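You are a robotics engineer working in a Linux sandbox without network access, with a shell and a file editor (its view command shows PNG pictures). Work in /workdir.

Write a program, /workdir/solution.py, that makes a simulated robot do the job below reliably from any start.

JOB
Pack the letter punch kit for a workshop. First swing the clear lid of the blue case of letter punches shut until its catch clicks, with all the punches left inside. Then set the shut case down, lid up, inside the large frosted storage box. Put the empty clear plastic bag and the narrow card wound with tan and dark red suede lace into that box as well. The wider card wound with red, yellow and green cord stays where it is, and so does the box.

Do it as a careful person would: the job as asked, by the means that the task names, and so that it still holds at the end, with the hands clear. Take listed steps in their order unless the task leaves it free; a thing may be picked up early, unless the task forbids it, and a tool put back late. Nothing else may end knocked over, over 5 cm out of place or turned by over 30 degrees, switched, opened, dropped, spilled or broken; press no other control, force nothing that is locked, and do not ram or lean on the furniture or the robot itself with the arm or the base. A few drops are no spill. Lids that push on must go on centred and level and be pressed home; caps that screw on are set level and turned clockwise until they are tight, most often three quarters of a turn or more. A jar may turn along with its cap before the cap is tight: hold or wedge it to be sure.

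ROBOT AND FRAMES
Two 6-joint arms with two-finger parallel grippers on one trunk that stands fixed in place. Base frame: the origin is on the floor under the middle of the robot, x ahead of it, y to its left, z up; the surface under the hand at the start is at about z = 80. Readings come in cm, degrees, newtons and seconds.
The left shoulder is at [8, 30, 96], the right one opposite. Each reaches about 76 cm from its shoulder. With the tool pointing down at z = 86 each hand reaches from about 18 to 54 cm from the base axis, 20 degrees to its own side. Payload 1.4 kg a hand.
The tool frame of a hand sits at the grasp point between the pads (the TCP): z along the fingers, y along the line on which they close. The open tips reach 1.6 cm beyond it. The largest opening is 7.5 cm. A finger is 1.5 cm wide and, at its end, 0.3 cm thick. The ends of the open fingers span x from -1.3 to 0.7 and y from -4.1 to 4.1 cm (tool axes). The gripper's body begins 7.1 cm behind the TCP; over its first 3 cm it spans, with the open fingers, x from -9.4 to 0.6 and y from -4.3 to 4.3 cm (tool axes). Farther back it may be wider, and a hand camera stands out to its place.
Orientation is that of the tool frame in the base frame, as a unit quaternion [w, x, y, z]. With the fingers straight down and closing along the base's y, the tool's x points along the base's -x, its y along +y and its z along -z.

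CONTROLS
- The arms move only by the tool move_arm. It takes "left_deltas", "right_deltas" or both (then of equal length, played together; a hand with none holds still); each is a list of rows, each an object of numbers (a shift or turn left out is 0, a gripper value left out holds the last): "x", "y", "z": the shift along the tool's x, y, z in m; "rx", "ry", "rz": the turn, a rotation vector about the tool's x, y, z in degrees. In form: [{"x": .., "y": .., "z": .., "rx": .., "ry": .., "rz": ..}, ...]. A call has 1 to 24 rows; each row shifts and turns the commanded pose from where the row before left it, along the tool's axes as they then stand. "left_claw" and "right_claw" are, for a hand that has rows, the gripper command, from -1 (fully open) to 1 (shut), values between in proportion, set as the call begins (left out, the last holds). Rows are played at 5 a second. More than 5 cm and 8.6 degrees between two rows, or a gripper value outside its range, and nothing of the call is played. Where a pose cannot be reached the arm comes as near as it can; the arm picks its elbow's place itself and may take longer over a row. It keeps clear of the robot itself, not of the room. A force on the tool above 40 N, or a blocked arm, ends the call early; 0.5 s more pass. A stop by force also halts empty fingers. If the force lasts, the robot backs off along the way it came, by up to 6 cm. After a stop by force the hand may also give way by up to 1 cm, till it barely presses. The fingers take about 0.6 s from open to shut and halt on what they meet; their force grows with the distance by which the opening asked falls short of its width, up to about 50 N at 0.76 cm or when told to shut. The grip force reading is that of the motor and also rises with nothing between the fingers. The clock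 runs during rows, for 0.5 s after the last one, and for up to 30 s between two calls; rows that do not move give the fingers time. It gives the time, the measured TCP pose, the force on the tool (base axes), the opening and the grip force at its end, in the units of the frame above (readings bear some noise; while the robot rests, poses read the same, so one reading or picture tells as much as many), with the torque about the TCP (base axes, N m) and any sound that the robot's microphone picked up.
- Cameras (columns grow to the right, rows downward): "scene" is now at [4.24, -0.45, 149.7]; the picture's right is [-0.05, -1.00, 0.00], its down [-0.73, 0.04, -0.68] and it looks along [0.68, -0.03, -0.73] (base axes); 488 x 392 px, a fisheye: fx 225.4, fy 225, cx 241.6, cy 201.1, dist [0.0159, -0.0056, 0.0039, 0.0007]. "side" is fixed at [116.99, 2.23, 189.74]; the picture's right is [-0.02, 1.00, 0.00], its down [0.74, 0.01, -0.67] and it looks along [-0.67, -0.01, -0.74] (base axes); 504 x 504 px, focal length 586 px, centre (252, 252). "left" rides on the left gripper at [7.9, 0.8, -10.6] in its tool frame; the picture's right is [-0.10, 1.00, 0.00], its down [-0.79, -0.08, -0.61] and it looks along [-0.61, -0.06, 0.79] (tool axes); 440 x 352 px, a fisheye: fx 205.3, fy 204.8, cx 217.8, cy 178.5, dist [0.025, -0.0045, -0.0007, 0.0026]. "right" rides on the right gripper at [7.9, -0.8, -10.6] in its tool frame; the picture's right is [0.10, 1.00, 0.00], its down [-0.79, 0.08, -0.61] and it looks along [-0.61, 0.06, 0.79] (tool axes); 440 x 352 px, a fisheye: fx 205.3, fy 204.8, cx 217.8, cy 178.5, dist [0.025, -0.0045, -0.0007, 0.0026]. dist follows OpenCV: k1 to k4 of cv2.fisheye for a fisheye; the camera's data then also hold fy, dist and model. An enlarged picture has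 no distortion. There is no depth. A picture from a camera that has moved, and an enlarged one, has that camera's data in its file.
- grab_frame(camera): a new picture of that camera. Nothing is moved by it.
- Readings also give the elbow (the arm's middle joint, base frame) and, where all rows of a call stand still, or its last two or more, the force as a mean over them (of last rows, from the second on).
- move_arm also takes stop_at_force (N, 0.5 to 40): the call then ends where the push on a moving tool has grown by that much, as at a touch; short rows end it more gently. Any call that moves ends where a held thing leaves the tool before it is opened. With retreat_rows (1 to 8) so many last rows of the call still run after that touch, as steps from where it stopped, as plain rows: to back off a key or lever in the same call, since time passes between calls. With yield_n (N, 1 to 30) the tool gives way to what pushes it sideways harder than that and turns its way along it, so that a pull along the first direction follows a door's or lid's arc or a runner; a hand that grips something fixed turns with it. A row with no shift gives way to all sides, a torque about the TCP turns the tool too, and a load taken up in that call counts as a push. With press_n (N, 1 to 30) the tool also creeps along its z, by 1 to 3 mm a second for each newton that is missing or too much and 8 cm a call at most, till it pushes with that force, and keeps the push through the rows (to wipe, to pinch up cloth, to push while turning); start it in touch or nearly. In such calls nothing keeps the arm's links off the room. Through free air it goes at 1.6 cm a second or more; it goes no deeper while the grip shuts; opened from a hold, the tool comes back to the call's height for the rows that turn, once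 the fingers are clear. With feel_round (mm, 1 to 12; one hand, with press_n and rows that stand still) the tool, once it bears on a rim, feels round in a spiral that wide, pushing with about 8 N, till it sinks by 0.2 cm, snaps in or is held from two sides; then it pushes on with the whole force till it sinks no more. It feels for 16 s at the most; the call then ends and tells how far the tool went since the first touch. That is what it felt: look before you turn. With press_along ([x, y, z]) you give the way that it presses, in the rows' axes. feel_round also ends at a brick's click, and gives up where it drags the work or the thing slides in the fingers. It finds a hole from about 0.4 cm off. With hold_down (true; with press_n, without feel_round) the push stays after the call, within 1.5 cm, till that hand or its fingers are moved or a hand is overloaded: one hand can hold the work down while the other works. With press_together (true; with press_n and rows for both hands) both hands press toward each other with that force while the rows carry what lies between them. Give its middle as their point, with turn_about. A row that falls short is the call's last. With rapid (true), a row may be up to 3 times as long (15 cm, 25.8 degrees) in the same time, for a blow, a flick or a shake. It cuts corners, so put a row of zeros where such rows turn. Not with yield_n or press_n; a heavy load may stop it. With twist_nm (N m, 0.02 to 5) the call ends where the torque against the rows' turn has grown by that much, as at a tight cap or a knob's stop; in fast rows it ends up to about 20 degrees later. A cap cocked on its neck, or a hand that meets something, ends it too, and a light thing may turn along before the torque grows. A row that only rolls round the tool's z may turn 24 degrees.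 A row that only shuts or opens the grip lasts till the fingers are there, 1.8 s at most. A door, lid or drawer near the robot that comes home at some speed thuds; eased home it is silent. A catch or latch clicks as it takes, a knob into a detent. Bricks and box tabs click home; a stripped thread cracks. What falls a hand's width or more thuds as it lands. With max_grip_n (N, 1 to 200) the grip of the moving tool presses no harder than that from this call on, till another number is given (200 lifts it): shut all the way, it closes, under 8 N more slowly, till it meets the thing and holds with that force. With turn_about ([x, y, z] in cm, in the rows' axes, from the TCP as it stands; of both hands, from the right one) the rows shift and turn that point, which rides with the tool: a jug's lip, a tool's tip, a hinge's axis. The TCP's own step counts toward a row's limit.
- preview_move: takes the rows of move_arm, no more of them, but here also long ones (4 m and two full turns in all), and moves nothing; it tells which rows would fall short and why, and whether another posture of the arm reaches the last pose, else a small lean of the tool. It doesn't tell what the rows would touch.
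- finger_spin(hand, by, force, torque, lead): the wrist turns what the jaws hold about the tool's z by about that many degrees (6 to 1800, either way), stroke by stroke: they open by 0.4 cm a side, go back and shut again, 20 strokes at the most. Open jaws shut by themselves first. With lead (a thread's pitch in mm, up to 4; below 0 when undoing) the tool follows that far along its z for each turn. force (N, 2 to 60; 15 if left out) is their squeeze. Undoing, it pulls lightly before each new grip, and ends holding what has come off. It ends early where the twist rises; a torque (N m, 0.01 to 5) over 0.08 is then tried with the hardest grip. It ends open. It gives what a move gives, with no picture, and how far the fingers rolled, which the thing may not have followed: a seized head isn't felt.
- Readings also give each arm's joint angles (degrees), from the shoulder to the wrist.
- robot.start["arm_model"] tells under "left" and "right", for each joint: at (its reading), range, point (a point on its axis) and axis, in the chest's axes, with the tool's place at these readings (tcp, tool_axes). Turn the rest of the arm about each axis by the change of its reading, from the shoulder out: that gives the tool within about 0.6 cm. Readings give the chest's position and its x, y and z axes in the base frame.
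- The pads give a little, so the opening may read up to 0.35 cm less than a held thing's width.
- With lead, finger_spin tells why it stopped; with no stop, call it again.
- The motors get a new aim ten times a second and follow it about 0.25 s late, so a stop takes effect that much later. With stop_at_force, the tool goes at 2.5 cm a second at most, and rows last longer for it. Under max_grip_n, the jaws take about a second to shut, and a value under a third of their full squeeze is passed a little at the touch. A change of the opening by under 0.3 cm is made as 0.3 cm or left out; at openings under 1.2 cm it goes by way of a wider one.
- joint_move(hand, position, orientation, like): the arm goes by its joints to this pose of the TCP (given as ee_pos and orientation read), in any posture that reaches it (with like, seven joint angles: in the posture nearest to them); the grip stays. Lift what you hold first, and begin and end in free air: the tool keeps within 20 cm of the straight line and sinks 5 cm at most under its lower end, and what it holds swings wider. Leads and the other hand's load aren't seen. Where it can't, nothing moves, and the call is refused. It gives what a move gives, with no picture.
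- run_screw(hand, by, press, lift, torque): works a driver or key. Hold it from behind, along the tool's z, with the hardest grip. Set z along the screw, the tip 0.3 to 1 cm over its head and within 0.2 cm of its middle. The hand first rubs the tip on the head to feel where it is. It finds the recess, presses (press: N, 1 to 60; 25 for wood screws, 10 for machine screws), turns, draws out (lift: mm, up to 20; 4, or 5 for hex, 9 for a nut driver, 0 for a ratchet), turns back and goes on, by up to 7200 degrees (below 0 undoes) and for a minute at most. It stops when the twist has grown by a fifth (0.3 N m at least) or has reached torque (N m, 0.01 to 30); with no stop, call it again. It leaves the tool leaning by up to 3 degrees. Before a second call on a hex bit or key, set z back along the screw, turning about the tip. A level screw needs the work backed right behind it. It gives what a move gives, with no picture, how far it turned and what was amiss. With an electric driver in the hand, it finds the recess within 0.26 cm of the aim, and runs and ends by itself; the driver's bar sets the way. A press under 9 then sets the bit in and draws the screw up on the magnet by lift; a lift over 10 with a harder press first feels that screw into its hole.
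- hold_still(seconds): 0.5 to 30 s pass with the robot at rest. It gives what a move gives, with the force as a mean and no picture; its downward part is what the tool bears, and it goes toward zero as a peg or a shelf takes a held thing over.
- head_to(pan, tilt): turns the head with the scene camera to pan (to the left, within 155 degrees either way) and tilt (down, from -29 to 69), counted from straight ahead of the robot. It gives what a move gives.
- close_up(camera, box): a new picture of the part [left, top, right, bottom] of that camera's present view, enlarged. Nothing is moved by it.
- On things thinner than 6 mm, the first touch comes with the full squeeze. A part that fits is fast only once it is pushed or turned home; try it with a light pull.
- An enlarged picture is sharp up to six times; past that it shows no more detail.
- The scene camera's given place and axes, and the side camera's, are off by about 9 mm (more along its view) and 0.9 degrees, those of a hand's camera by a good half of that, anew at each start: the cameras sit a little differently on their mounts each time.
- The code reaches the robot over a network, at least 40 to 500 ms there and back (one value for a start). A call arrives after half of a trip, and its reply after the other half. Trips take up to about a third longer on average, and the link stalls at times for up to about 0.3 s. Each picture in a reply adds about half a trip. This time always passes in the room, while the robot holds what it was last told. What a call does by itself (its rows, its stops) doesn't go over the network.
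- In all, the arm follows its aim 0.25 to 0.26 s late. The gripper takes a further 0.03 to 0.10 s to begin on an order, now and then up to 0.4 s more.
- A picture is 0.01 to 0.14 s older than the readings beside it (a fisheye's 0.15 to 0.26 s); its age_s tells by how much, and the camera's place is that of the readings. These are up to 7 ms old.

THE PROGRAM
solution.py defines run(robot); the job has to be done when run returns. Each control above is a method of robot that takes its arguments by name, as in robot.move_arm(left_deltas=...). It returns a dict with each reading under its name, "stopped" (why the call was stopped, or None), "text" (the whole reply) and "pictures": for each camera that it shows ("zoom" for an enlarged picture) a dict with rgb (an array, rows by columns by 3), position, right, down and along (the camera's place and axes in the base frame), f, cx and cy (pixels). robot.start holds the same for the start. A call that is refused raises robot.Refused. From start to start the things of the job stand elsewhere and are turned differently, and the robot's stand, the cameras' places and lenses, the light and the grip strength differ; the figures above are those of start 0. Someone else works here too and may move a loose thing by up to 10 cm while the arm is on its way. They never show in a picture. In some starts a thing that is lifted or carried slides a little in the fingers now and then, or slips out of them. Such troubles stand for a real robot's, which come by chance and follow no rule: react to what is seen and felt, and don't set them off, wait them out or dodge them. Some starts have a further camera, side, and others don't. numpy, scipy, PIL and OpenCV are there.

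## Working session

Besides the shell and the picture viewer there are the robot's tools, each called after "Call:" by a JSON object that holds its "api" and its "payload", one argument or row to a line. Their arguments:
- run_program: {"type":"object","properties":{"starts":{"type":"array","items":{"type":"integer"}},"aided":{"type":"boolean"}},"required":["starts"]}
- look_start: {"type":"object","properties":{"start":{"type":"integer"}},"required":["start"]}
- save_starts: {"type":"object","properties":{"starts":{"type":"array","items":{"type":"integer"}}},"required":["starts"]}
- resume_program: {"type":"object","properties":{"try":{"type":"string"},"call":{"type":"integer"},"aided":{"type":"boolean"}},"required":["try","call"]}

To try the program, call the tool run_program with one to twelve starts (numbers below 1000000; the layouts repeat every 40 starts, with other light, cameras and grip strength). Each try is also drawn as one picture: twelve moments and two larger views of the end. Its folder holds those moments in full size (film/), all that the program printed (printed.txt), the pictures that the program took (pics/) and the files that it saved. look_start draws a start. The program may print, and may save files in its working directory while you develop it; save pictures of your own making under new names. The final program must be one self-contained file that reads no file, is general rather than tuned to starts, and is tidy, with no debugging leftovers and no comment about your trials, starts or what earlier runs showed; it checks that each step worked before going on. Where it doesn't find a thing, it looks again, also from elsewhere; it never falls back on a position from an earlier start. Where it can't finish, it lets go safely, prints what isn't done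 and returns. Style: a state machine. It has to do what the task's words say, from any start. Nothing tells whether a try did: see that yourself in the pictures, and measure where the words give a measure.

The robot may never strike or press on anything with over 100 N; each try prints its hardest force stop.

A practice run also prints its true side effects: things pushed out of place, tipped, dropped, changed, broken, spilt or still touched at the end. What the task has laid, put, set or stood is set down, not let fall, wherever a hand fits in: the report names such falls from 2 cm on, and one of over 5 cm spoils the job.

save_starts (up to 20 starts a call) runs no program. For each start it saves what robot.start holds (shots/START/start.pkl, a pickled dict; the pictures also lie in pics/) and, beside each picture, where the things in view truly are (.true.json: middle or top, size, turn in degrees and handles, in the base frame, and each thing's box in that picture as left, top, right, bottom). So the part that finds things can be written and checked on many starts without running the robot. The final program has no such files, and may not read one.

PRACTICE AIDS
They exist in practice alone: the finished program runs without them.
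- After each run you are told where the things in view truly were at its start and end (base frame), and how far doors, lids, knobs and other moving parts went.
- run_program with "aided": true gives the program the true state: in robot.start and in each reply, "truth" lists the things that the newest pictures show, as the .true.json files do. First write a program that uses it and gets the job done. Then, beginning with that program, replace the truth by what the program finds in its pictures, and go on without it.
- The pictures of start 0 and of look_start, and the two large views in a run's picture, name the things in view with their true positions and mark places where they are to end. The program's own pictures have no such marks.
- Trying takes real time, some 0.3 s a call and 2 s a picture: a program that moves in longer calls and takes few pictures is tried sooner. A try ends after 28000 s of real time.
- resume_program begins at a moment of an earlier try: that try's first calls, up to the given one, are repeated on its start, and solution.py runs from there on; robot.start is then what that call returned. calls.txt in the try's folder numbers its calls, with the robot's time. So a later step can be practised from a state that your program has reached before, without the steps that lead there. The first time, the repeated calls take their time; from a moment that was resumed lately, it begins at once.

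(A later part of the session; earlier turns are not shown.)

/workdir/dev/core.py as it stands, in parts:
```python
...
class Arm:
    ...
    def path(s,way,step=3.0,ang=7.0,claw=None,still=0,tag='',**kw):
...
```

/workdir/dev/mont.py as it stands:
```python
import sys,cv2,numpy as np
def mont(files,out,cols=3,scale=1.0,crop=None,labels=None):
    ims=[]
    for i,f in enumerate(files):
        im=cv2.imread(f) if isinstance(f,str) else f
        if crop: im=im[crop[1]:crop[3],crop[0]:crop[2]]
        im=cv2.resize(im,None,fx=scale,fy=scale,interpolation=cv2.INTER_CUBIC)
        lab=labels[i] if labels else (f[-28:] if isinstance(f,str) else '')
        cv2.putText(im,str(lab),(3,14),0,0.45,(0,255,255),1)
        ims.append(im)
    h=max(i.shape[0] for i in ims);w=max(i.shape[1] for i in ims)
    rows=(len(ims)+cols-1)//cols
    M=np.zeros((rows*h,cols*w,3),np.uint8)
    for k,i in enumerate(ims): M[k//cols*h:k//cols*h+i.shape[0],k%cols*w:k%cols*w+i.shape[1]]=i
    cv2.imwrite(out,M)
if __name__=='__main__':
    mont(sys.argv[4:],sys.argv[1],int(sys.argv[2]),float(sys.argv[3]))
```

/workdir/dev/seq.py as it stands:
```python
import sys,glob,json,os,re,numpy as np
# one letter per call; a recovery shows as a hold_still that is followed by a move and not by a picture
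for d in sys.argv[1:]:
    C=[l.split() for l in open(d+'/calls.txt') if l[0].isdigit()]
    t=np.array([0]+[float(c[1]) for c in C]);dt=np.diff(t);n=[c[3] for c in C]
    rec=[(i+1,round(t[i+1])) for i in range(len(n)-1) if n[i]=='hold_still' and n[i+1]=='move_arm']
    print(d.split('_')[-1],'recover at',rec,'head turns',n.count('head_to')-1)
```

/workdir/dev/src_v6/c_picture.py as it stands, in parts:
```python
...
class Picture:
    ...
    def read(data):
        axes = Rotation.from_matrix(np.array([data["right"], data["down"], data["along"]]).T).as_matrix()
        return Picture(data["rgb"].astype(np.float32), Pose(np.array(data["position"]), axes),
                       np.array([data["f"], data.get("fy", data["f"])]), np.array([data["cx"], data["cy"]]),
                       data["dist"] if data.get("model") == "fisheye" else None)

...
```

Call:
{"api": "run_program", "payload": {
  "starts": [203,204,205,206,207,208,209,210,211,212,213,214]
}}

```text
start 203: the program ran to its end; ended at 481 s after 219 calls; force stops 0; side effects: none; picture: runs/030_start203/film.png
truly, at the start (base frame, cm): punch case lid middle [49.1, -15.0, 85.7], turned to 105.0 degrees (shut 0.0, open 105.0); letter punch case middle [42.3, -15.0, 81.4], turned -90.0 degrees; frosted storage box top [37.8, -55.5, 80.3], turned 85.0 degrees; clear cord bag middle [42.5, 4.0, 81.2]; frosted storage box middle [37.8, -55.5, 85.2], turned 85.0 degrees; suede lace card middle [48.9, 23.7, 81.2], turned 69.0 degrees; letter punch middle [40.5, -22.5, 82.6], turned -90.0 degrees; letter punch middle [40.5, -21.0, 82.6], turned -90.0 degrees; letter punch middle [42.5, -21.0, 82.6], turned -90.0 degrees; letter punch middle [40.5, -19.5, 82.6], turned -90.0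 degrees; letter punch middle [42.5, -19.5, 82.6], turned -90.0 degrees; letter punch middle [40.5, -18.0, 82.6], turned -90.0 degrees; letter punch middle [42.5, -18.0, 82.6], turned -90.0 degrees; letter punch middle [40.5, -16.5, 82.6], turned -90.0 degrees; letter punch middle [42.5, -16.5, 82.6], turned -90.0 degrees; letter punch middle [44.5, -16.5, 82.6], turned -90.0 degrees
truly, at the end (base frame, cm): punch case lid middle [36.8, -61.9, 85.1], turned to -0.0 degrees (shut 0.0, open 105.0); letter punch case middle [37.0, -61.9, 81.8], turned 85.0 degrees; frosted storage box top [37.8, -55.5, 80.3], turned 85.0 degrees; clear cord bag middle [40.5, -48.5, 81.1]; frosted storage box middle [37.8, -55.5, 85.2], turned 85.0 degrees; suede lace card middle [38.9, -45.8, 81.8], turned 167.0 degrees; letter punch middle [35.5, -54.2, 83.0], turned 85.0 degrees; letter punch middle [35.3, -55.7, 83.0], turned 85.0 degrees; letter punch middle [35.2, -57.2, 83.0], turned 85.0 degrees; letter punch middle [34.9, -60.2, 83.0], turned 85.0 degrees; letter punch middle [37.5, -54.4, 83.0], turned 85.0 degrees; letter punch middle [37.3, -55.9, 83.0], turned 85.0 degrees; letter punch middle [37.2, -57.4, 83.0], turned 85.0 degrees; letter punch middle [39.5, -54.6, 83.0], turned 85.0 degrees; letter punch middle [39.3, -56.1, 83.0], turned 85.0 degrees; letter punch middle [39.2, -57.6, 83.0], turned 85.0 degrees
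truly, parts that move: punch case lid turns from 0 (shut) to 105 (open) degrees: 105 at the start, -0 to 105 on the way, -0 at the end; coil winder crank turns from 0 (shut) to 360 (open) degrees: 0 at the start, 0 to 0 on the way, 0 at the end; copper wire reel turns from 0 (shut) to 360 (open) degrees: 0 at the start, 0 to 0 on the way, 0 at the end; spray bottle trigger turns from 0 (shut) to 20 (open) degrees: -0 at the start, -0 to -0 on the way, -0 at the end; ultrasonic cleaner lid turns from 0 (shut) to 98 (open) degrees: -0 at the start, -0 to -0 on the way, -0 at the end
The kit is packed.

start 204: the program ran to its end; ended at 467 s after 253 calls; force stops 0; side effects: none; picture: runs/030_start204/film.png
truly, at the start (base frame, cm): punch case lid middle [49.1, 5.0, 85.7], turned to 105.0 degrees (shut 0.0, open 105.0); letter punch case middle [42.3, 5.0, 81.4], turned -90.0 degrees; frosted storage box top [38.6, -25.6, 80.3], turned -72.0 degrees; clear cord bag middle [42.5, 24.0, 81.2]; frosted storage box middle [38.6, -25.6, 85.2], turned -72.0 degrees; suede lace card middle [50.0, 43.0, 81.2], turned 178.0 degrees; letter punch middle [40.5, 12.5, 82.6], turned -90.0 degrees; letter punch middle [42.5, 12.5, 82.6], turned -90.0 degrees; letter punch middle [44.5, 12.5, 82.6], turned -90.0 degrees; letter punch middle [40.5, 11.0, 82.6], turned -90.0 degrees; letter punch middle [42.5, 11.0, 82.6], turned -90.0 degrees; letter punch middle [44.5, 11.0, 82.6], turned -90.0 degrees; letter punch middle [40.5, 9.5, 82.6], turned -90.0 degrees; letter punch middle [42.5, 9.5, 82.6], turned -90.0 degrees; letter punch middle [44.5, 9.5, 82.6], turned -90.0 degrees; letter punch middle [40.5, 8.0, 82.6], turned -90.0 degrees
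truly, at the end (base frame, cm): punch case lid middle [37.4, -19.1, 85.1], turned to -0.0 degrees (shut 0.0, open 105.0); letter punch case middle [37.2, -19.2, 81.8], turned -72.0 degrees; frosted storage box top [38.6, -25.6, 80.3], turned -72.0 degrees; clear cord bag middle [39.7, -34.7, 80.8]; frosted storage box middle [38.6, -25.6, 85.2], turned -72.0 degrees; suede lace card middle [40.3, -35.0, 81.8], turned -165.0 degrees
truly, parts that move: punch case lid turns from 0 (shut) to 105 (open) degrees: 105 at the start, -0 to 105 on the way, -0 at the end; coil winder crank turns from 0 (shut) to 360 (open) degrees: 0 at the start, 0 to 0 on the way, 0 at the end; copper wire reel turns from 0 (shut) to 360 (open) degrees: 0 at the start, 0 to 0 on the way, 0 at the end; ultrasonic cleaner start key slides from 0 (shut) to 2 (open) mm: -0 at the start, -0 to -0 on the way, -0 at the end; spray bottle trigger turns from 0 (shut) to 20 (open) degrees: -0 at the start, -0 to -0 on the way, -0 at the end
The kit is packed.

start 205: the program ran to its end; ended at 543 s after 258 calls; force stops 0; side effects: none; picture: runs/030_start205/film.png
truly, at the start (base frame, cm): punch case lid middle [49.1, 5.0, 85.7], turned to 105.0 degrees (shut 0.0, open 105.0); letter punch case middle [42.3, 5.0, 81.4], turned -90.0 degrees; frosted storage box top [39.5, -27.2, 80.3], turned 106.0 degrees; clear cord bag middle [42.5, 24.0, 81.2]; frosted storage box middle [39.5, -27.2, 85.2], turned 106.0 degrees; suede lace card middle [38.3, 45.8, 81.2], turned -118.0 degrees; letter punch middle [40.5, 12.5, 82.6], turned -90.0 degrees; letter punch middle [42.5, 12.5, 82.6], turned -90.0 degrees; letter punch middle [44.5, 12.5, 82.6], turned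 -90.0 degrees; letter punch middle [40.5, 11.0, 82.6], turned -90.0 degrees; letter punch middle [42.5, 11.0, 82.6], turned -90.0 degrees; letter punch middle [44.5, 11.0, 82.6], turned -90.0 degrees; letter punch middle [40.5, 9.5, 82.6], turned -90.0 degrees; letter punch middle [42.5, 9.5, 82.6], turned -90.0 degrees; letter punch middle [44.5, 9.5, 82.6], turned -90.0 degrees; letter punch middle [40.5, 8.0, 82.6], turned -90.0 degrees
truly, at the end (base frame, cm): punch case lid middle [41.9, -32.3, 85.1], turned to -0.0 degrees (shut 0.0, open 105.0); letter punch case middle [42.1, -32.2, 81.8], turned 107.0 degrees; frosted storage box top [39.5, -27.2, 80.3], turned 106.0 degrees; clear cord bag middle [39.1, -18.2, 81.0]; frosted storage box middle [39.5, -27.2, 85.2], turned 106.0 degrees; suede lace card middle [36.1, -18.3, 81.7], turned 15.0 degrees; letter punch middle [42.1, -40.1, 83.0], turned 107.0 degrees; letter punch middle [39.0, -30.0, 83.0], turned 107.0 degrees
truly, parts that move: punch case lid turns from 0 (shut) to 105 (open) degrees: 105 at the start, -0 to 105 on the way, -0 at the end; coil winder crank turns from 0 (shut) to 360 (open) degrees: 0 at the start, 0 to 0 on the way, 0 at the end; copper wire reel turns from 0 (shut) to 360 (open) degrees: 0 at the start, 0 to 0 on the way, 0 at the end; spray bottle trigger turns from 0 (shut) to 20 (open) degrees: -0 at the start, -0 to -0 on the way, -0 at the end; ultrasonic cleaner start key slides from 0 (shut) to 2 (open) mm: -0 at the start, -0 to -0 on the way, -0 at the end
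The kit is packed.

start 206: the program ran to its end; ended at 522 s after 256 calls; force stops 0; side effects: none; picture: runs/030_start206/film.png
truly, at the start (base frame, cm): punch case lid middle [49.1, -5.0, 85.7], turned to 105.0 degrees (shut 0.0, open 105.0); letter punch case middle [42.3, -5.0, 81.4], turned -90.0 degrees; frosted storage box top [40.1, -44.4, 80.3], turned -121.0 degrees; clear cord bag middle [42.5, 14.0, 81.2]; frosted storage box middle [40.1, -44.4, 85.2], turned -121.0 degrees; suede lace card middle [34.4, 28.0, 81.2], turned 37.0 degrees; letter punch middle [40.5, -12.5, 82.6], turned -90.0 degrees; letter punch middle [42.5, -12.5, 82.6], turned -90.0 degrees; letter punch middle [40.5, -11.0, 82.6], turned -90.0 degrees; letter punch middle [44.5, -12.5, 82.6], turned -90.0 degrees; letter punch middle [42.5, -11.0, 82.6], turned -90.0 degrees; letter punch middle [40.5, -9.5, 82.6], turned -90.0 degrees; letter punch middle [44.5, -11.0, 82.6], turned -90.0 degrees; letter punch middle [42.5, -9.5, 82.6], turned -90.0 degrees; letter punch middle [40.5, -8.0, 82.6], turned -90.0 degrees; letter punch middle [44.5, -9.5, 82.6], turned -90.0 degrees
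truly, at the end (base frame, cm): punch case lid middle [36.6, -49.4, 85.1], turned to -0.0 degrees (shut 0.0, open 105.0); letter punch case middle [36.8, -49.4, 81.8], turned 59.0 degrees; frosted storage box top [40.1, -44.4, 80.3], turned -121.0 degrees; clear cord bag middle [44.9, -36.0, 80.8]; frosted storage box middle [40.1, -44.4, 85.2], turned -121.0 degrees; suede lace card middle [44.9, -37.2, 81.8], turned -34.0 degrees; letter punch middle [31.0, -54.7, 83.0], turned 59.0 degrees; letter punch middle [31.8, -53.4, 83.0], turned 59.0 degrees; letter punch middle [32.6, -52.1, 83.0], turned 59.0 degrees; letter punch middle [32.7, -55.8, 83.0], turned 59.0 degrees; letter punch middle [33.3, -50.9, 83.0], turned 59.0 degrees; letter punch middle [34.1, -49.6, 83.0], turned 59.0 degrees; letter punch middle [34.4, -56.8, 83.0], turned 58.0 degrees; letter punch middle [34.9, -48.3, 83.0], turned 59.0 degrees; letter punch middle [35.7, -47.0, 83.0], turned 59.0 degrees; letter punch middle [36.5, -45.7, 83.0], turned 59.0 degrees
truly, parts that move: punch case lid turns from 0 (shut) to 105 (open) degrees: 105 at the start, -0 to 105 on the way, -0 at the end; coil winder crank turns from 0 (shut) to 360 (open) degrees: 0 at the start, 0 to 0 on the way, 0 at the end; copper wire reel turns from 0 (shut) to 360 (open) degrees: 0 at the start, 0 to 0 on the way, 0 at the end
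The kit is packed.

start 207: the program ran to its end; ended at 597 s after 332 calls; force stops 0; side effects: none; picture: runs/030_start207/film.png
truly, at the start (base frame, cm): punch case lid middle [49.1, 5.0, 85.7], turned to 105.0 degrees (shut 0.0, open 105.0); letter punch case middle [42.3, 5.0, 81.4], turned -90.0 degrees; frosted storage box top [37.7, -22.8, 80.3], turned -86.0 degrees; clear cord bag middle [42.5, 24.0, 81.2]; frosted storage box middle [37.7, -22.8, 85.2], turned -86.0 degrees; suede lace card middle [47.9, 49.5, 81.2], turned -175.0 degrees; letter punch middle [40.5, 12.5, 82.6], turned -90.0 degrees; letter punch middle [42.5, 12.5, 82.6], turned -90.0 degrees; letter punch middle [44.5, 12.5, 82.6], turned -90.0 degrees; letter punch middle [40.5, 11.0, 82.6], turned -90.0 degrees; letter punch middle [42.5, 11.0, 82.6], turned -90.0 degrees; letter punch middle [44.5, 11.0, 82.6], turned -90.0 degrees; letter punch middle [40.5, 9.5, 82.6], turned -90.0 degrees; letter punch middle [42.5, 9.5, 82.6], turned -90.0 degrees; letter punch middle [44.5, 9.5, 82.6], turned -90.0 degrees; letter punch middle [40.5, 8.0, 82.6], turned -90.0 degrees
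truly, at the end (base frame, cm): punch case lid middle [37.2, -16.8, 85.1], turned to -0.0 degrees (shut 0.0, open 105.0); letter punch case middle [37.4, -16.8, 81.8], turned 95.0 degrees; frosted storage box top [37.7, -22.8, 80.3], turned -86.0 degrees; clear cord bag middle [39.1, -31.6, 80.8]; frosted storage box middle [37.7, -22.8, 85.2], turned -86.0 degrees; suede lace card middle [38.2, -31.9, 81.8], turned -179.0 degrees; letter punch middle [35.8, -24.5, 83.0], turned 95.0 degrees
truly, parts that move: punch case lid turns from 0 (shut) to 105 (open) degrees: 105 at the start, -0 to 105 on the way, -0 at the end; coil winder crank turns from 0 (shut) to 360 (open) degrees: 0 at the start, 0 to 0 on the way, 0 at the end; copper wire reel turns from 0 (shut) to 360 (open) degrees: 0 at the start, 0 to 0 on the way, 0 at the end; spray bottle trigger turns from 0 (shut) to 20 (open) degrees: -0 at the start, -0 to -0 on the way, -0 at the end; ultrasonic cleaner start key slides from 0 (shut) to 2 (open) mm: -0 at the start, -0 to -0 on the way, -0 at the end
The kit is packed.

start 208: the program ran to its end; ended at 595 s after 259 calls; force stops 0; side effects: none; picture: runs/030_start208/film.png
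truly, at the start (base frame, cm): punch case lid middle [44.1, 0.0, 85.7], turned to 105.0 degrees (shut 0.0, open 105.0); letter punch case middle [37.3, 0.0, 81.4], turned -90.0 degrees; frosted storage box top [37.1, -28.7, 80.3], turned 102.0 degrees; clear cord bag middle [37.5, 19.0, 81.2]; frosted storage box middle [37.1, -28.7, 85.2], turned 102.0 degrees; suede lace card middle [31.4, 43.2, 81.2], turned -143.0 degrees; letter punch middle [39.5, 7.5, 82.6], turned -90.0 degrees; letter punch middle [37.5, 7.5, 82.6], turned -90.0 degrees; letter punch middle [39.5, -7.5, 82.6], turned -90.0 degrees; letter punch middle [35.5, 7.5, 82.6], turned -90.0 degrees; letter punch middle [37.5, -7.5, 82.6], turned -90.0 degrees; letter punch middle [35.5, -7.5, 82.6], turned -90.0 degrees; copper ring middle [57.2, 44.5, 80.7], turned -90.0 degrees; letter punch middle [39.5, 6.0, 82.6], turned -90.0 degrees; letter punch middle [37.5, 6.0, 82.6], turned -90.0 degrees; letter punch middle [39.5, -6.0, 82.6], turned -90.0 degrees
truly, at the end (base frame, cm): punch case lid middle [36.0, -22.3, 85.1], turned to -0.0 degrees (shut 0.0, open 105.0); letter punch case middle [36.1, -22.2, 81.8], turned 102.0 degrees; frosted storage box top [37.1, -28.7, 80.3], turned 102.0 degrees; clear cord bag middle [38.0, -37.9, 80.8]; frosted storage box middle [37.1, -28.7, 85.2], turned 102.0 degrees; suede lace card middle [38.7, -37.2, 81.8], turned -173.0 degrees; letter punch middle [35.5, -30.0, 83.0], turned 103.0 degrees; letter punch middle [35.3, -28.6, 83.0], turned 102.0 degrees; letter punch middle [34.9, -27.2, 83.0], turned 102.0 degrees; letter punch middle [34.6, -25.7, 83.0], turned 103.0 degrees; letter punch middle [34.3, -24.2, 83.0], turned 102.0 degrees
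truly, parts that move: punch case lid turns from 0 (shut) to 105 (open) degrees: 105 at the start, -0 to 105 on the way, -0 at the end; spray bottle trigger turns from 0 (shut) to 20 (open) degrees: -0 at the start, -0 to -0 on the way, -0 at the end; ultrasonic cleaner start key slides from 0 (shut) to 2 (open) mm: -0 at the start, -0 to -0 on the way, -0 at the end; coil winder crank turns from 0 (shut) to 360 (open) degrees: 0 at the start, 0 to 0 on the way, 0 at the end; copper wire reel turns from 0 (shut) to 360 (open) degrees: 0 at the start, 0 to 0 on the way, 0 at the end
The kit is packed.

start 209: the program ran to its end; ended at 478 s after 267 calls; force stops 0; side effects: none; picture: runs/030_start209/film.png
truly, at the start (base frame, cm): punch case lid middle [44.1, 5.0, 85.7], turned to 105.0 degrees (shut 0.0, open 105.0); letter punch case middle [37.3, 5.0, 81.4], turned -90.0 degrees; frosted storage box top [36.6, -28.3, 80.3], turned -84.0 degrees; clear cord bag middle [37.5, 24.0, 81.2]; frosted storage box middle [36.6, -28.3, 85.2], turned -84.0 degrees; suede lace card middle [31.6, 43.2, 81.2], turned 54.0 degrees; letter punch middle [39.5, 12.5, 82.6], turned -90.0 degrees; letter punch middle [37.5, 12.5, 82.6], turned -90.0 degrees; letter punch middle [35.5, 12.5, 82.6], turned -90.0 degrees; letter punch middle [39.5, 11.0, 82.6], turned -90.0 degrees; letter punch middle [37.5, 11.0, 82.6], turned -90.0 degrees; letter punch middle [35.5, 11.0, 82.6], turned -90.0 degrees; letter punch middle [39.5, 9.5, 82.6], turned -90.0 degrees; letter punch middle [37.5, 9.5, 82.6], turned -90.0 degrees; letter punch middle [35.5, 9.5, 82.6], turned -90.0 degrees; letter punch middle [39.5, 8.0, 82.6], turned -90.0 degrees
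truly, at the end (base frame, cm): punch case lid middle [35.7, -22.9, 85.1], turned to -0.0 degrees (shut 0.0, open 105.0); letter punch case middle [35.5, -22.9, 81.8], turned -84.0 degrees; frosted storage box top [36.6, -28.3, 80.3], turned -84.0 degrees; clear cord bag middle [36.2, -35.0, 81.1]; frosted storage box middle [36.6, -28.3, 85.2], turned -84.0 degrees; suede lace card middle [37.9, -38.0, 82.0], turned 5.0 degrees; letter punch middle [34.5, -30.6, 83.0], turned -84.0 degrees; letter punch middle [34.4, -29.1, 83.0], turned -84.0 degrees; letter punch middle [34.2, -27.6, 83.0], turned -84.0 degrees; letter punch middle [36.5, -30.4, 83.0], turned -84.0 degrees; letter punch middle [36.4, -28.9, 83.0], turned -84.0 degrees; letter punch middle [34.0, -26.1, 83.0], turned -84.0 degrees; letter punch middle [33.9, -24.6, 83.0], turned -84.0 degrees; letter punch middle [38.5, -30.2, 83.0], turned -84.0 degrees; letter punch middle [38.4, -28.7, 83.0], turned -84.0 degrees
truly, parts that move: punch case lid turns from 0 (shut) to 105 (open) degrees: 105 at the start, -0 to 105 on the way, -0 at the end; coil winder crank turns from 0 (shut) to 360 (open) degrees: 0 at the start, 0 to 0 on the way, 0 at the end; copper wire reel turns from 0 (shut) to 360 (open) degrees: 0 at the start, 0 to 0 on the way, 0 at the end; punch guide turns from 0 (shut) to 100 (open) degrees: -0 at the start, -0 to -0 on the way, -0 at the end; ultrasonic cleaner start key slides from 0 (shut) to 2 (open) mm: -0 at the start, -0 to -0 on the way, -0 at the end
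The kit is packed.

start 210: the program ran to its end; ended at 547 s after 292 calls; force stops 0; side effects: none; picture: runs/030_start210/film.png
truly, at the start (base frame, cm): punch case lid middle [54.1, 0.0, 85.7], turned to 105.0 degrees (shut 0.0, open 105.0); letter punch case middle [47.3, 0.0, 81.4], turned -90.0 degrees; frosted storage box top [45.6, -38.7, 80.3], turned -79.0 degrees; clear cord bag middle [47.5, 19.0, 81.2]; frosted storage box middle [45.6, -38.7, 85.2], turned -79.0 degrees; suede lace card middle [39.1, 42.3, 81.2], turned 70.0 degrees; letter punch middle [45.5, 7.5, 82.6], turned -90.0 degrees; letter punch middle [45.5, -7.5, 82.6], turned -90.0 degrees; letter punch middle [47.5, 7.5, 82.6], turned -90.0 degrees; letter punch middle [47.5, -7.5, 82.6], turned -90.0 degrees; letter punch middle [49.5, 7.5, 82.6], turned -90.0 degrees; letter punch middle [49.5, -7.5, 82.6], turned -90.0 degrees; letter punch middle [45.5, 6.0, 82.6], turned -90.0 degrees; letter punch middle [45.5, -6.0, 82.6], turned -90.0 degrees; letter punch middle [47.5, 6.0, 82.6], turned -90.0 degrees; letter punch middle [47.5, -6.0, 82.6], turned -90.0 degrees
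truly, at the end (base frame, cm): punch case lid middle [47.8, -45.7, 85.1], turned to -0.0 degrees (shut 0.0, open 105.0); letter punch case middle [47.9, -45.7, 81.8], turned 102.0 degrees; frosted storage box top [45.7, -38.8, 80.3], turned -79.0 degrees; clear cord bag middle [45.4, -29.9, 80.9]; frosted storage box middle [45.7, -38.8, 85.2], turned -79.0 degrees; suede lace card middle [44.0, -30.7, 81.8], turned 5.0 degrees
truly, parts that move: punch case lid turns from 0 (shut) to 105 (open) degrees: 105 at the start, -0 to 105 on the way, -0 at the end; spray bottle trigger turns from 0 (shut) to 20 (open) degrees: -0 at the start, -0 to -0 on the way, -0 at the end
The kit is packed.

start 211: the program ran to its end; ended at 425 s after 226 calls; force stops 0; side effects: none; picture: runs/030_start211/film.png
truly, at the start (base frame, cm): punch case lid middle [54.1, -10.0, 85.7], turned to 105.0 degrees (shut 0.0, open 105.0); letter punch case middle [47.3, -10.0, 81.4], turned -90.0 degrees; frosted storage box top [45.4, -38.2, 80.3], turned -109.0 degrees; clear cord bag middle [47.5, 9.0, 81.2]; frosted storage box middle [45.4, -38.2, 85.2], turned -109.0 degrees; suede lace card middle [54.6, 29.3, 81.2], turned 149.0 degrees; letter punch middle [45.5, -17.5, 82.6], turned -90.0 degrees; letter punch middle [45.5, -16.0, 82.6], turned -90.0 degrees; letter punch middle [47.5, -17.5, 82.6], turned -90.0 degrees; letter punch middle [45.5, -14.5, 82.6], turned -90.0 degrees; letter punch middle [47.5, -16.0, 82.6], turned -90.0 degrees; letter punch middle [45.5, -13.0, 82.6], turned -90.0 degrees; letter punch middle [49.5, -17.5, 82.6], turned -90.0 degrees; letter punch middle [47.5, -14.5, 82.6], turned -90.0 degrees; letter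 punch middle [49.5, -16.0, 82.6], turned -90.0 degrees; letter punch middle [45.5, -11.5, 82.6], turned -90.0 degrees
truly, at the end (base frame, cm): punch case lid middle [43.8, -44.3, 85.1], turned to -0.0 degrees (shut 0.0, open 105.0); letter punch case middle [43.9, -44.3, 81.8], turned 71.0 degrees; frosted storage box top [45.3, -38.7, 80.3], turned -108.0 degrees; clear cord bag middle [47.6, -29.4, 80.9]; frosted storage box middle [45.3, -38.7, 85.2], turned -108.0 degrees; suede lace card middle [47.5, -29.9, 81.9], turned -23.0 degrees; letter punch middle [39.4, -50.7, 83.0], turned 71.0 degrees; letter punch middle [39.9, -49.3, 83.0], turned 71.0 degrees; letter punch middle [40.4, -47.9, 83.0], turned 71.0 degrees; letter punch middle [41.3, -51.3, 83.0], turned 71.0 degrees; letter punch middle [40.9, -46.4, 83.0], turned 71.0 degrees; letter punch middle [41.4, -45.0, 83.0], turned 71.0 degrees; letter punch middle [41.8, -43.6, 83.0], turned 71.0 degrees; letter punch middle [42.8, -47.1, 83.0], turned 71.0 degrees; letter punch middle [43.2, -52.0, 83.0], turned 71.0 degrees; letter punch middle [42.3, -42.2, 83.0], turned 71.0 degrees
truly, parts that move: punch case lid turns from 0 (shut) to 105 (open) degrees: 105 at the start, -0 to 105 on the way, -0 at the end; coil winder crank turns from 0 (shut) to 360 (open) degrees: 0 at the start, 0 to 0 on the way, 0 at the end; copper wire reel turns from 0 (shut) to 360 (open) degrees: 0 at the start, 0 to 0 on the way, 0 at the end; spray bottle trigger turns from 0 (shut) to 20 (open) degrees: -0 at the start, -0 to -0 on the way, -0 at the end; ultrasonic cleaner lid turns from 0 (shut) to 98 (open) degrees: -0 at the start, -0 to -0 on the way, -0 at the end
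The kit is packed.

start 212: the program ran to its end; ended at 487 s after 253 calls; force stops 0; side effects: none; picture: runs/030_start212/film.png
truly, at the start (base frame, cm): punch case lid middle [49.1, 0.0, 85.7], turned to 105.0 degrees (shut 0.0, open 105.0); letter punch case middle [42.3, 0.0, 81.4], turned -90.0 degrees; frosted storage box top [39.7, -29.2, 80.3], turned 88.0 degrees; clear cord bag middle [42.5, 19.0, 81.2]; frosted storage box middle [39.7, -29.2, 85.2], turned 88.0 degrees; suede lace card middle [47.8, 36.0, 81.2], turned -115.0 degrees; letter punch middle [40.5, 7.5, 82.6], turned -90.0 degrees; letter punch middle [40.5, -7.5, 82.6], turned -90.0 degrees; letter punch middle [42.5, 7.5, 82.6], turned -90.0 degrees; letter punch middle [42.5, -7.5, 82.6], turned -90.0 degrees; letter punch middle [44.5, 7.5, 82.6], turned -90.0 degrees; letter punch middle [44.5, -7.5, 82.6], turned -90.0 degrees; letter punch middle [40.5, 6.0, 82.6], turned -90.0 degrees; letter punch middle [42.5, 6.0, 82.6], turned -90.0 degrees; letter punch middle [40.5, -6.0, 82.6], turned -90.0 degrees; letter punch middle [42.5, -6.0, 82.6], turned -90.0 degrees
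truly, at the end (base frame, cm): punch case lid middle [40.8, -35.1, 85.1], turned to -0.0 degrees (shut 0.0, open 105.0); letter punch case middle [41.0, -35.1, 81.8], turned 88.0 degrees; frosted storage box top [39.7, -29.2, 80.3], turned 88.0 degrees; clear cord bag middle [42.9, -20.6, 80.8]; frosted storage box middle [39.7, -29.2, 85.2], turned 88.0 degrees; suede lace card middle [39.4, -19.5, 81.7], turned 168.0 degrees; letter punch middle [38.5, -42.6, 83.0], turned 88.0 degrees; letter punch middle [38.6, -41.1, 83.0], turned 88.0 degrees; letter punch middle [38.6, -39.5, 83.0], turned 88.0 degrees; letter punch middle [38.7, -38.0, 83.0], turned 88.0 degrees; letter punch middle [40.5, -42.6, 83.0], turned 88.0 degrees; letter punch middle [40.6, -41.1, 83.0], turned 88.0 degrees; letter punch middle [40.6, -39.6, 83.0], turned 88.0 degrees; letter punch middle [42.5, -42.7, 83.0], turned 88.0 degrees; letter punch middle [39.0, -29.0, 83.0], turned 88.0 degrees
truly, parts that move: punch case lid turns from 0 (shut) to 105 (open) degrees: 105 at the start, -0 to 105 on the way, -0 at the end; ultrasonic cleaner start key slides from 0 (shut) to 2 (open) mm: -0 at the start, -0 to -0 on the way, -0 at the end; spray bottle trigger turns from 0 (shut) to 20 (open) degrees: -0 at the start, -0 to -0 on the way, -0 at the end
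The kit is packed.

start 213: the program ran to its end; ended at 473 s after 250 calls; force stops 0; side effects: none; picture: runs/030_start213/film.png
truly, at the start (base frame, cm): punch case lid middle [44.1, 10.0, 85.7], turned to 105.0 degrees (shut 0.0, open 105.0); letter punch case middle [37.3, 10.0, 81.4], turned -90.0 degrees; frosted storage box top [37.5, -20.0, 80.3], turned -90.0 degrees; clear cord bag middle [37.5, 29.0, 81.2]; frosted storage box middle [37.5, -20.0, 85.2], turned -90.0 degrees; suede lace card middle [28.5, 49.0, 81.2], turned 155.0 degrees; letter punch middle [39.5, 17.5, 82.6], turned -90.0 degrees; letter punch middle [37.5, 17.5, 82.6], turned -90.0 degrees; letter punch middle [35.5, 17.5, 82.6], turned -90.0 degrees; letter punch middle [39.5, 16.0, 82.6], turned -90.0 degrees; letter punch middle [37.5, 16.0, 82.6], turned -90.0 degrees; letter punch middle [35.5, 16.0, 82.6], turned -90.0 degrees; letter punch middle [39.5, 14.5, 82.6], turned -90.0 degrees; letter punch middle [37.5, 14.5, 82.6], turned -90.0 degrees; letter punch middle [35.5, 14.5, 82.6], turned -90.0 degrees; letter punch middle [39.5, 13.0, 82.6], turned -90.0 degrees
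truly, at the end (base frame, cm): punch case lid middle [38.7, -14.7, 85.1], turned to -0.0 degrees (shut 0.0, open 105.0); letter punch case middle [38.5, -14.8, 81.8], turned -91.0 degrees; frosted storage box top [37.5, -20.0, 80.3], turned -90.0 degrees; clear cord bag middle [36.3, -29.4, 80.8]; frosted storage box middle [37.5, -20.0, 85.2], turned -90.0 degrees; suede lace card middle [37.5, -30.1, 81.7], turned 179.0 degrees
truly, parts that move: punch case lid turns from 0 (shut) to 105 (open) degrees: 105 at the start, -0 to 105 on the way, -0 at the end; coil winder crank turns from 0 (shut) to 360 (open) degrees: 0 at the start, 0 to 0 on the way, 0 at the end; copper wire reel turns from 0 (shut) to 360 (open) degrees: 0 at the start, 0 to 0 on the way, 0 at the end
The kit is packed.

start 214: the program ran to its end; ended at 625 s after 310 calls; force stops 0; side effects: none; picture: runs/030_start214/film.png
truly, at the start (base frame, cm): punch case lid middle [49.1, 10.0, 85.7], turned to 105.0 degrees (shut 0.0, open 105.0); letter punch case middle [42.3, 10.0, 81.4], turned -90.0 degrees; frosted storage box top [39.9, -19.5, 80.3], turned 119.0 degrees; clear cord bag middle [42.5, 29.0, 81.2]; frosted storage box middle [39.9, -19.5, 85.2], turned 119.0 degrees; suede lace card middle [35.1, 55.6, 81.2], turned 104.0 degrees; letter punch middle [40.5, 17.5, 82.6], turned -90.0 degrees; letter punch middle [42.5, 17.5, 82.6], turned -90.0 degrees; letter punch middle [44.5, 17.5, 82.6], turned -90.0 degrees; letter punch middle [40.5, 16.0, 82.6], turned -90.0 degrees; letter punch middle [42.5, 16.0, 82.6], turned -90.0 degrees; letter punch middle [44.5, 16.0, 82.6], turned -90.0 degrees; letter punch middle [40.5, 14.5, 82.6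], turned -90.0 degrees; letter punch middle [42.5, 14.5, 82.6], turned -90.0 degrees; letter punch middle [44.5, 14.5, 82.6], turned -90.0 degrees; letter punch middle [40.5, 13.0, 82.6], turned -90.0 degrees
truly, at the end (base frame, cm): punch case lid middle [43.7, -24.7, 85.1], turned to -0.0 degrees (shut 0.0, open 105.0); letter punch case middle [43.6, -24.8, 81.8], turned -61.0 degrees; frosted storage box top [39.9, -19.5, 80.3], turned 119.0 degrees; clear cord bag middle [39.1, -10.5, 81.3]; frosted storage box middle [39.9, -19.5, 85.2], turned 119.0 degrees; suede lace card middle [35.5, -13.0, 81.7], turned 28.0 degrees
truly, parts that move: punch case lid turns from 0 (shut) to 105 (open) degrees: 105 at the start, -0 to 105 on the way, -0 at the end; coil winder crank turns from 0 (shut) to 360 (open) degrees: 0 at the start, 0 to 0 on the way, 0 at the end; copper wire reel turns from 0 (shut) to 360 (open) degrees: 0 at the start, 0 to 0 on the way, 0 at the end; spray bottle trigger turns from 0 (shut) to 20 (open) degrees: -0 at the start, -0 to -0 on the way, -0 at the end; ultrasonic cleaner start key slides from 0 (shut) to 2 (open) mm: -0 at the start, -0 to -0 on the way, -0 at the end
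The kit is packed.
```

```bash
cd /workdir; ls runs/030_start211; python3 dev/seq.py runs/030_*; cat runs/030_*/printed.txt | sort | uniq -c
```

```text
calls.txt
film
film.png
pics
printed.txt
solution.py
start203 recover at [] head turns 0
start204 recover at [] head turns 0
start205 recover at [] head turns 0
start206 recover at [(205, 420)] head turns 0
start207 recover at [] head turns 0
start208 recover at [(73, 164)] head turns 0
start209 recover at [] head turns 0
start210 recover at [(72, 133)] head turns 0
start211 recover at [] head turns 0
start212 recover at [] head turns 0
start213 recover at [] head turns 0
start214 recover at [] head turns 0
     12 The kit is packed.
```

View /workdir/runs/030_start211/film.png

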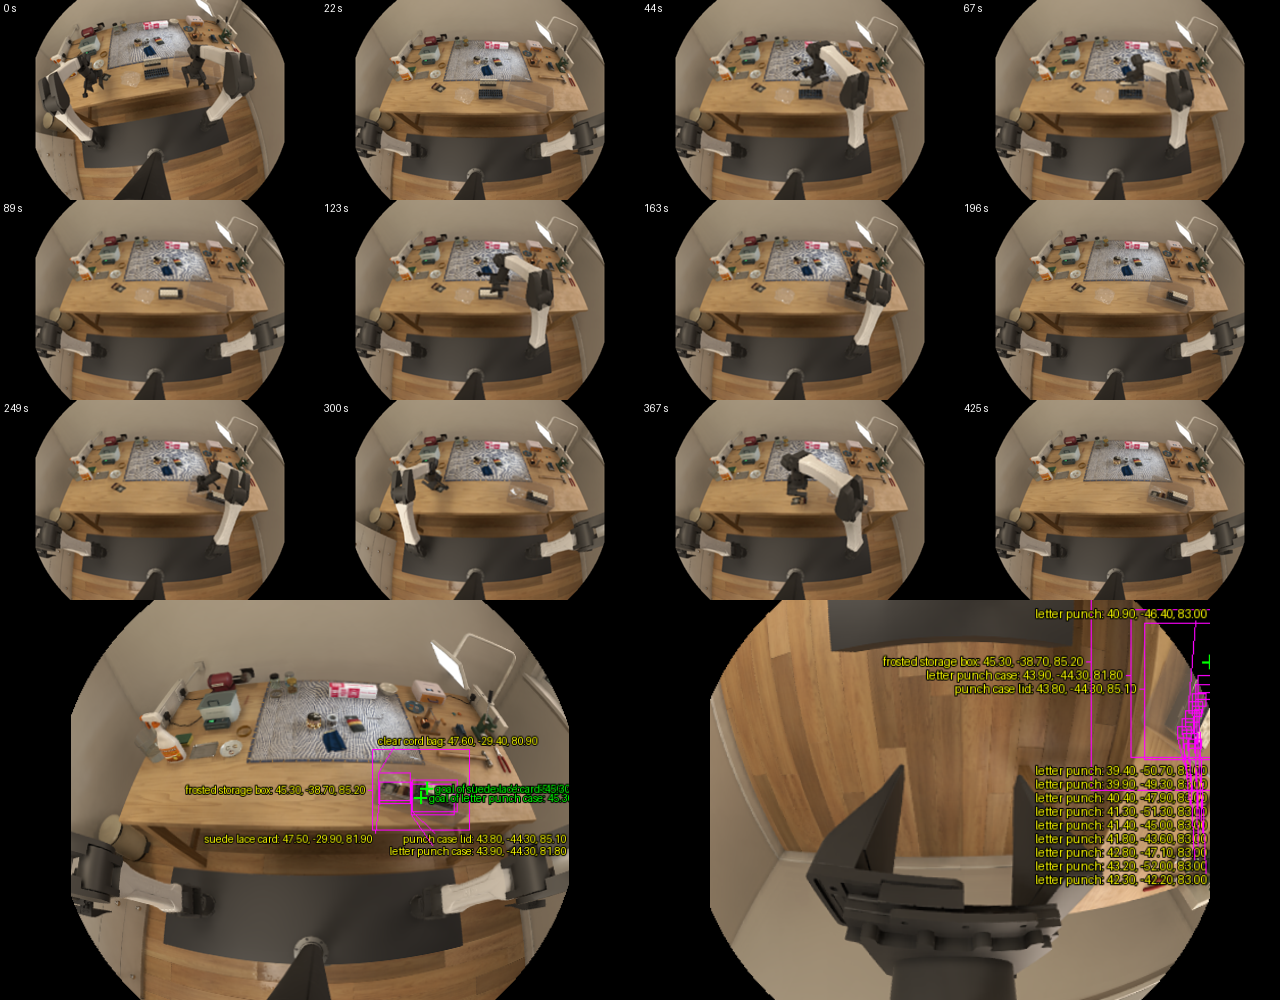

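```bash
cd /workdir; cat dev/around.py; for s in "206 205" "208 73" "210 72"; do set -- $s; echo "== $1"; awk -v n=$2 '$1+0>=n-9 && $1+0<=n+5' runs/030_start$1/calls.txt | cut -c1-140; done; ls runs/030_start208/pics | head -50 | tr '\n' ' '
```

```text
import sys,glob,cv2,os
sys.path.insert(0,'dev')
from mont import mont
ims=[];labs=[]
for s,n in ((188,195),(189,257),(191,104),(193,120)):
    d=f'runs/028_start{s}'
    C=[l.split() for l in open(d+'/calls.txt') if l[0].isdigit()]
    print(s,' '.join(f'{c[0]}:{c[3][:4]}' for c in C[n-13:n+10]))
    pc=[int(c[0]) for c in C if c[3] in('grab_frame','close_up')]
    F=[f for f in sorted(glob.glob(d+'/pics/*.png')) if not os.path.basename(f).startswith('000')]
    assert len(F)==len(pc),(len(F),len(pc))
    i=max(k for k,c in enumerate(pc) if c<n)
    prev=max(k for k in range(i) if 'scene' in F[k])
    for k in (prev,i,i+1):
        im=cv2.imread(F[k])
        if 'scene' in F[k]: im=im[90:290,70:440]
        ims.append(cv2.resize(im,(440,int(440*im.shape[0]/im.shape[1])))[:260]);labs.append(f'{s} call {pc[k]}')
mont(ims,'view/a.png',3,1.0,labels=labs)
== 206
196 404.0 s move_arm
197 405.4 s hold_still
198 405.6 s close_up
199 407.4 s move_arm
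200 408.9 s move_arm
201 410.5 s move_arm
202 411.9 s move_arm
203 415.0 s move_arm
204 417.9 s move_arm
205 419.7 s hold_still
206 421.8 s move_arm
207 423.4 s move_arm
208 427.4 s move_arm
209 431.3 s move_arm
210 431.6 s grab_frame
== 208
64 144.9 s close_up
65 147.0 s move_arm
66 148.8 s move_arm
67 150.7 s move_arm
68 152.4 s move_arm
69 154.3 s move_arm
70 156.1 s move_arm
71 158.5 s move_arm
72 162.5 s move_arm
73 164.4 s hold_still
74 167.0 s move_arm
75 169.4 s move_arm
76 173.8 s move_arm
77 178.2 s move_arm
78 178.7 s grab_frame
== 210
63 117.8 s hold_still
64 117.9 s close_up
65 119.5 s move_arm
66 120.9 s move_arm
67 122.3 s move_arm
68 123.7 s move_arm
69 125.1 s move_arm
70 127.1 s move_arm
71 131.4 s move_arm
72 133.0 s hold_still
73 135.0 s move_arm
74 137.0 s move_arm
75 140.8 s move_arm
76 144.6 s move_arm
77 144.7 s grab_frame
000_left.json 000_left.png 000_right.json 000_right.png 000_scene.json 000_scene.png 000_side.json 000_side.png 006_left.json 006_left.png 007_zoom.json 007_zoom.png 014_right.json 014_right.png 015_zoom.json 015_zoom.png 018_scene.json 018_scene.png 019_zoom.json 019_zoom.png 021_zoom.json 021_zoom.png 022_zoom.json 022_zoom.png 030_left.json 030_left.png 031_zoom.json 031_zoom.png 052_scene.json 052_scene.png 053_zoom.json 053_zoom.png 054_zoom.json 054_zoom.png 055_zoom.json 055_zoom.png 063_right.json 063_right.png 068_right.json 068_right.png 069_zoom.json 069_zoom.png 071_zoom.json 071_zoom.png 074_zoom.json 074_zoom.png 078_zoom.json 078_zoom.png 081_zoom.json 081_zoom.png 
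```

```bash
cd /workdir; cat > dev/around.py <<'E'
import sys,glob,cv2,os
sys.path.insert(0,'dev')
from mont import mont
ims=[];labs=[]
for a in sys.argv[2:]:
    s,n=map(int,a.split(':'))
    d=f'runs/{sys.argv[1]}_start{s}'
    C=[l.split() for l in open(d+'/calls.txt') if l[0].isdigit()]
    pc=[int(c[0]) for c in C if c[3] in('grab_frame','close_up')]
    F=[f for f in sorted(glob.glob(d+'/pics/*.png')) if not os.path.basename(f).startswith('000')]
    assert len(F)==len(pc),(len(F),len(pc))
    i=max(k for k,c in enumerate(pc) if c<n)
    prev=max(k for k in range(i) if 'scene' in F[k])
    for k in (prev,i,i+1):
        im=cv2.imread(F[k])
        if 'scene' in F[k]: im=im[90:290,70:440]
        ims.append(cv2.resize(im,(440,int(440*im.shape[0]/im.shape[1])))[:260]);labs.append(f'{s} call {pc[k]}')
mont(ims,'view/a.png',3,1.0,labels=labs)
E
python3 dev/around.py 030 206:205 208:73 210:72; python3 - <<'E'
import json,glob
print(open(sorted(glob.glob('/workdir/runs/030_start208/pics/*.json'))[10]).read()[:600])
E
```

```text
{"position": [2.72, -0.01, 147.85], "right": [-0.0009, -1.0, 0.0], "down": [-0.8654, 0.0008, -0.501], "along": [0.501, -0.0005, -0.8654], "f": 1383.5, "cx": 273.1, "cy": 228.6, "age_s": 0.187}
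```

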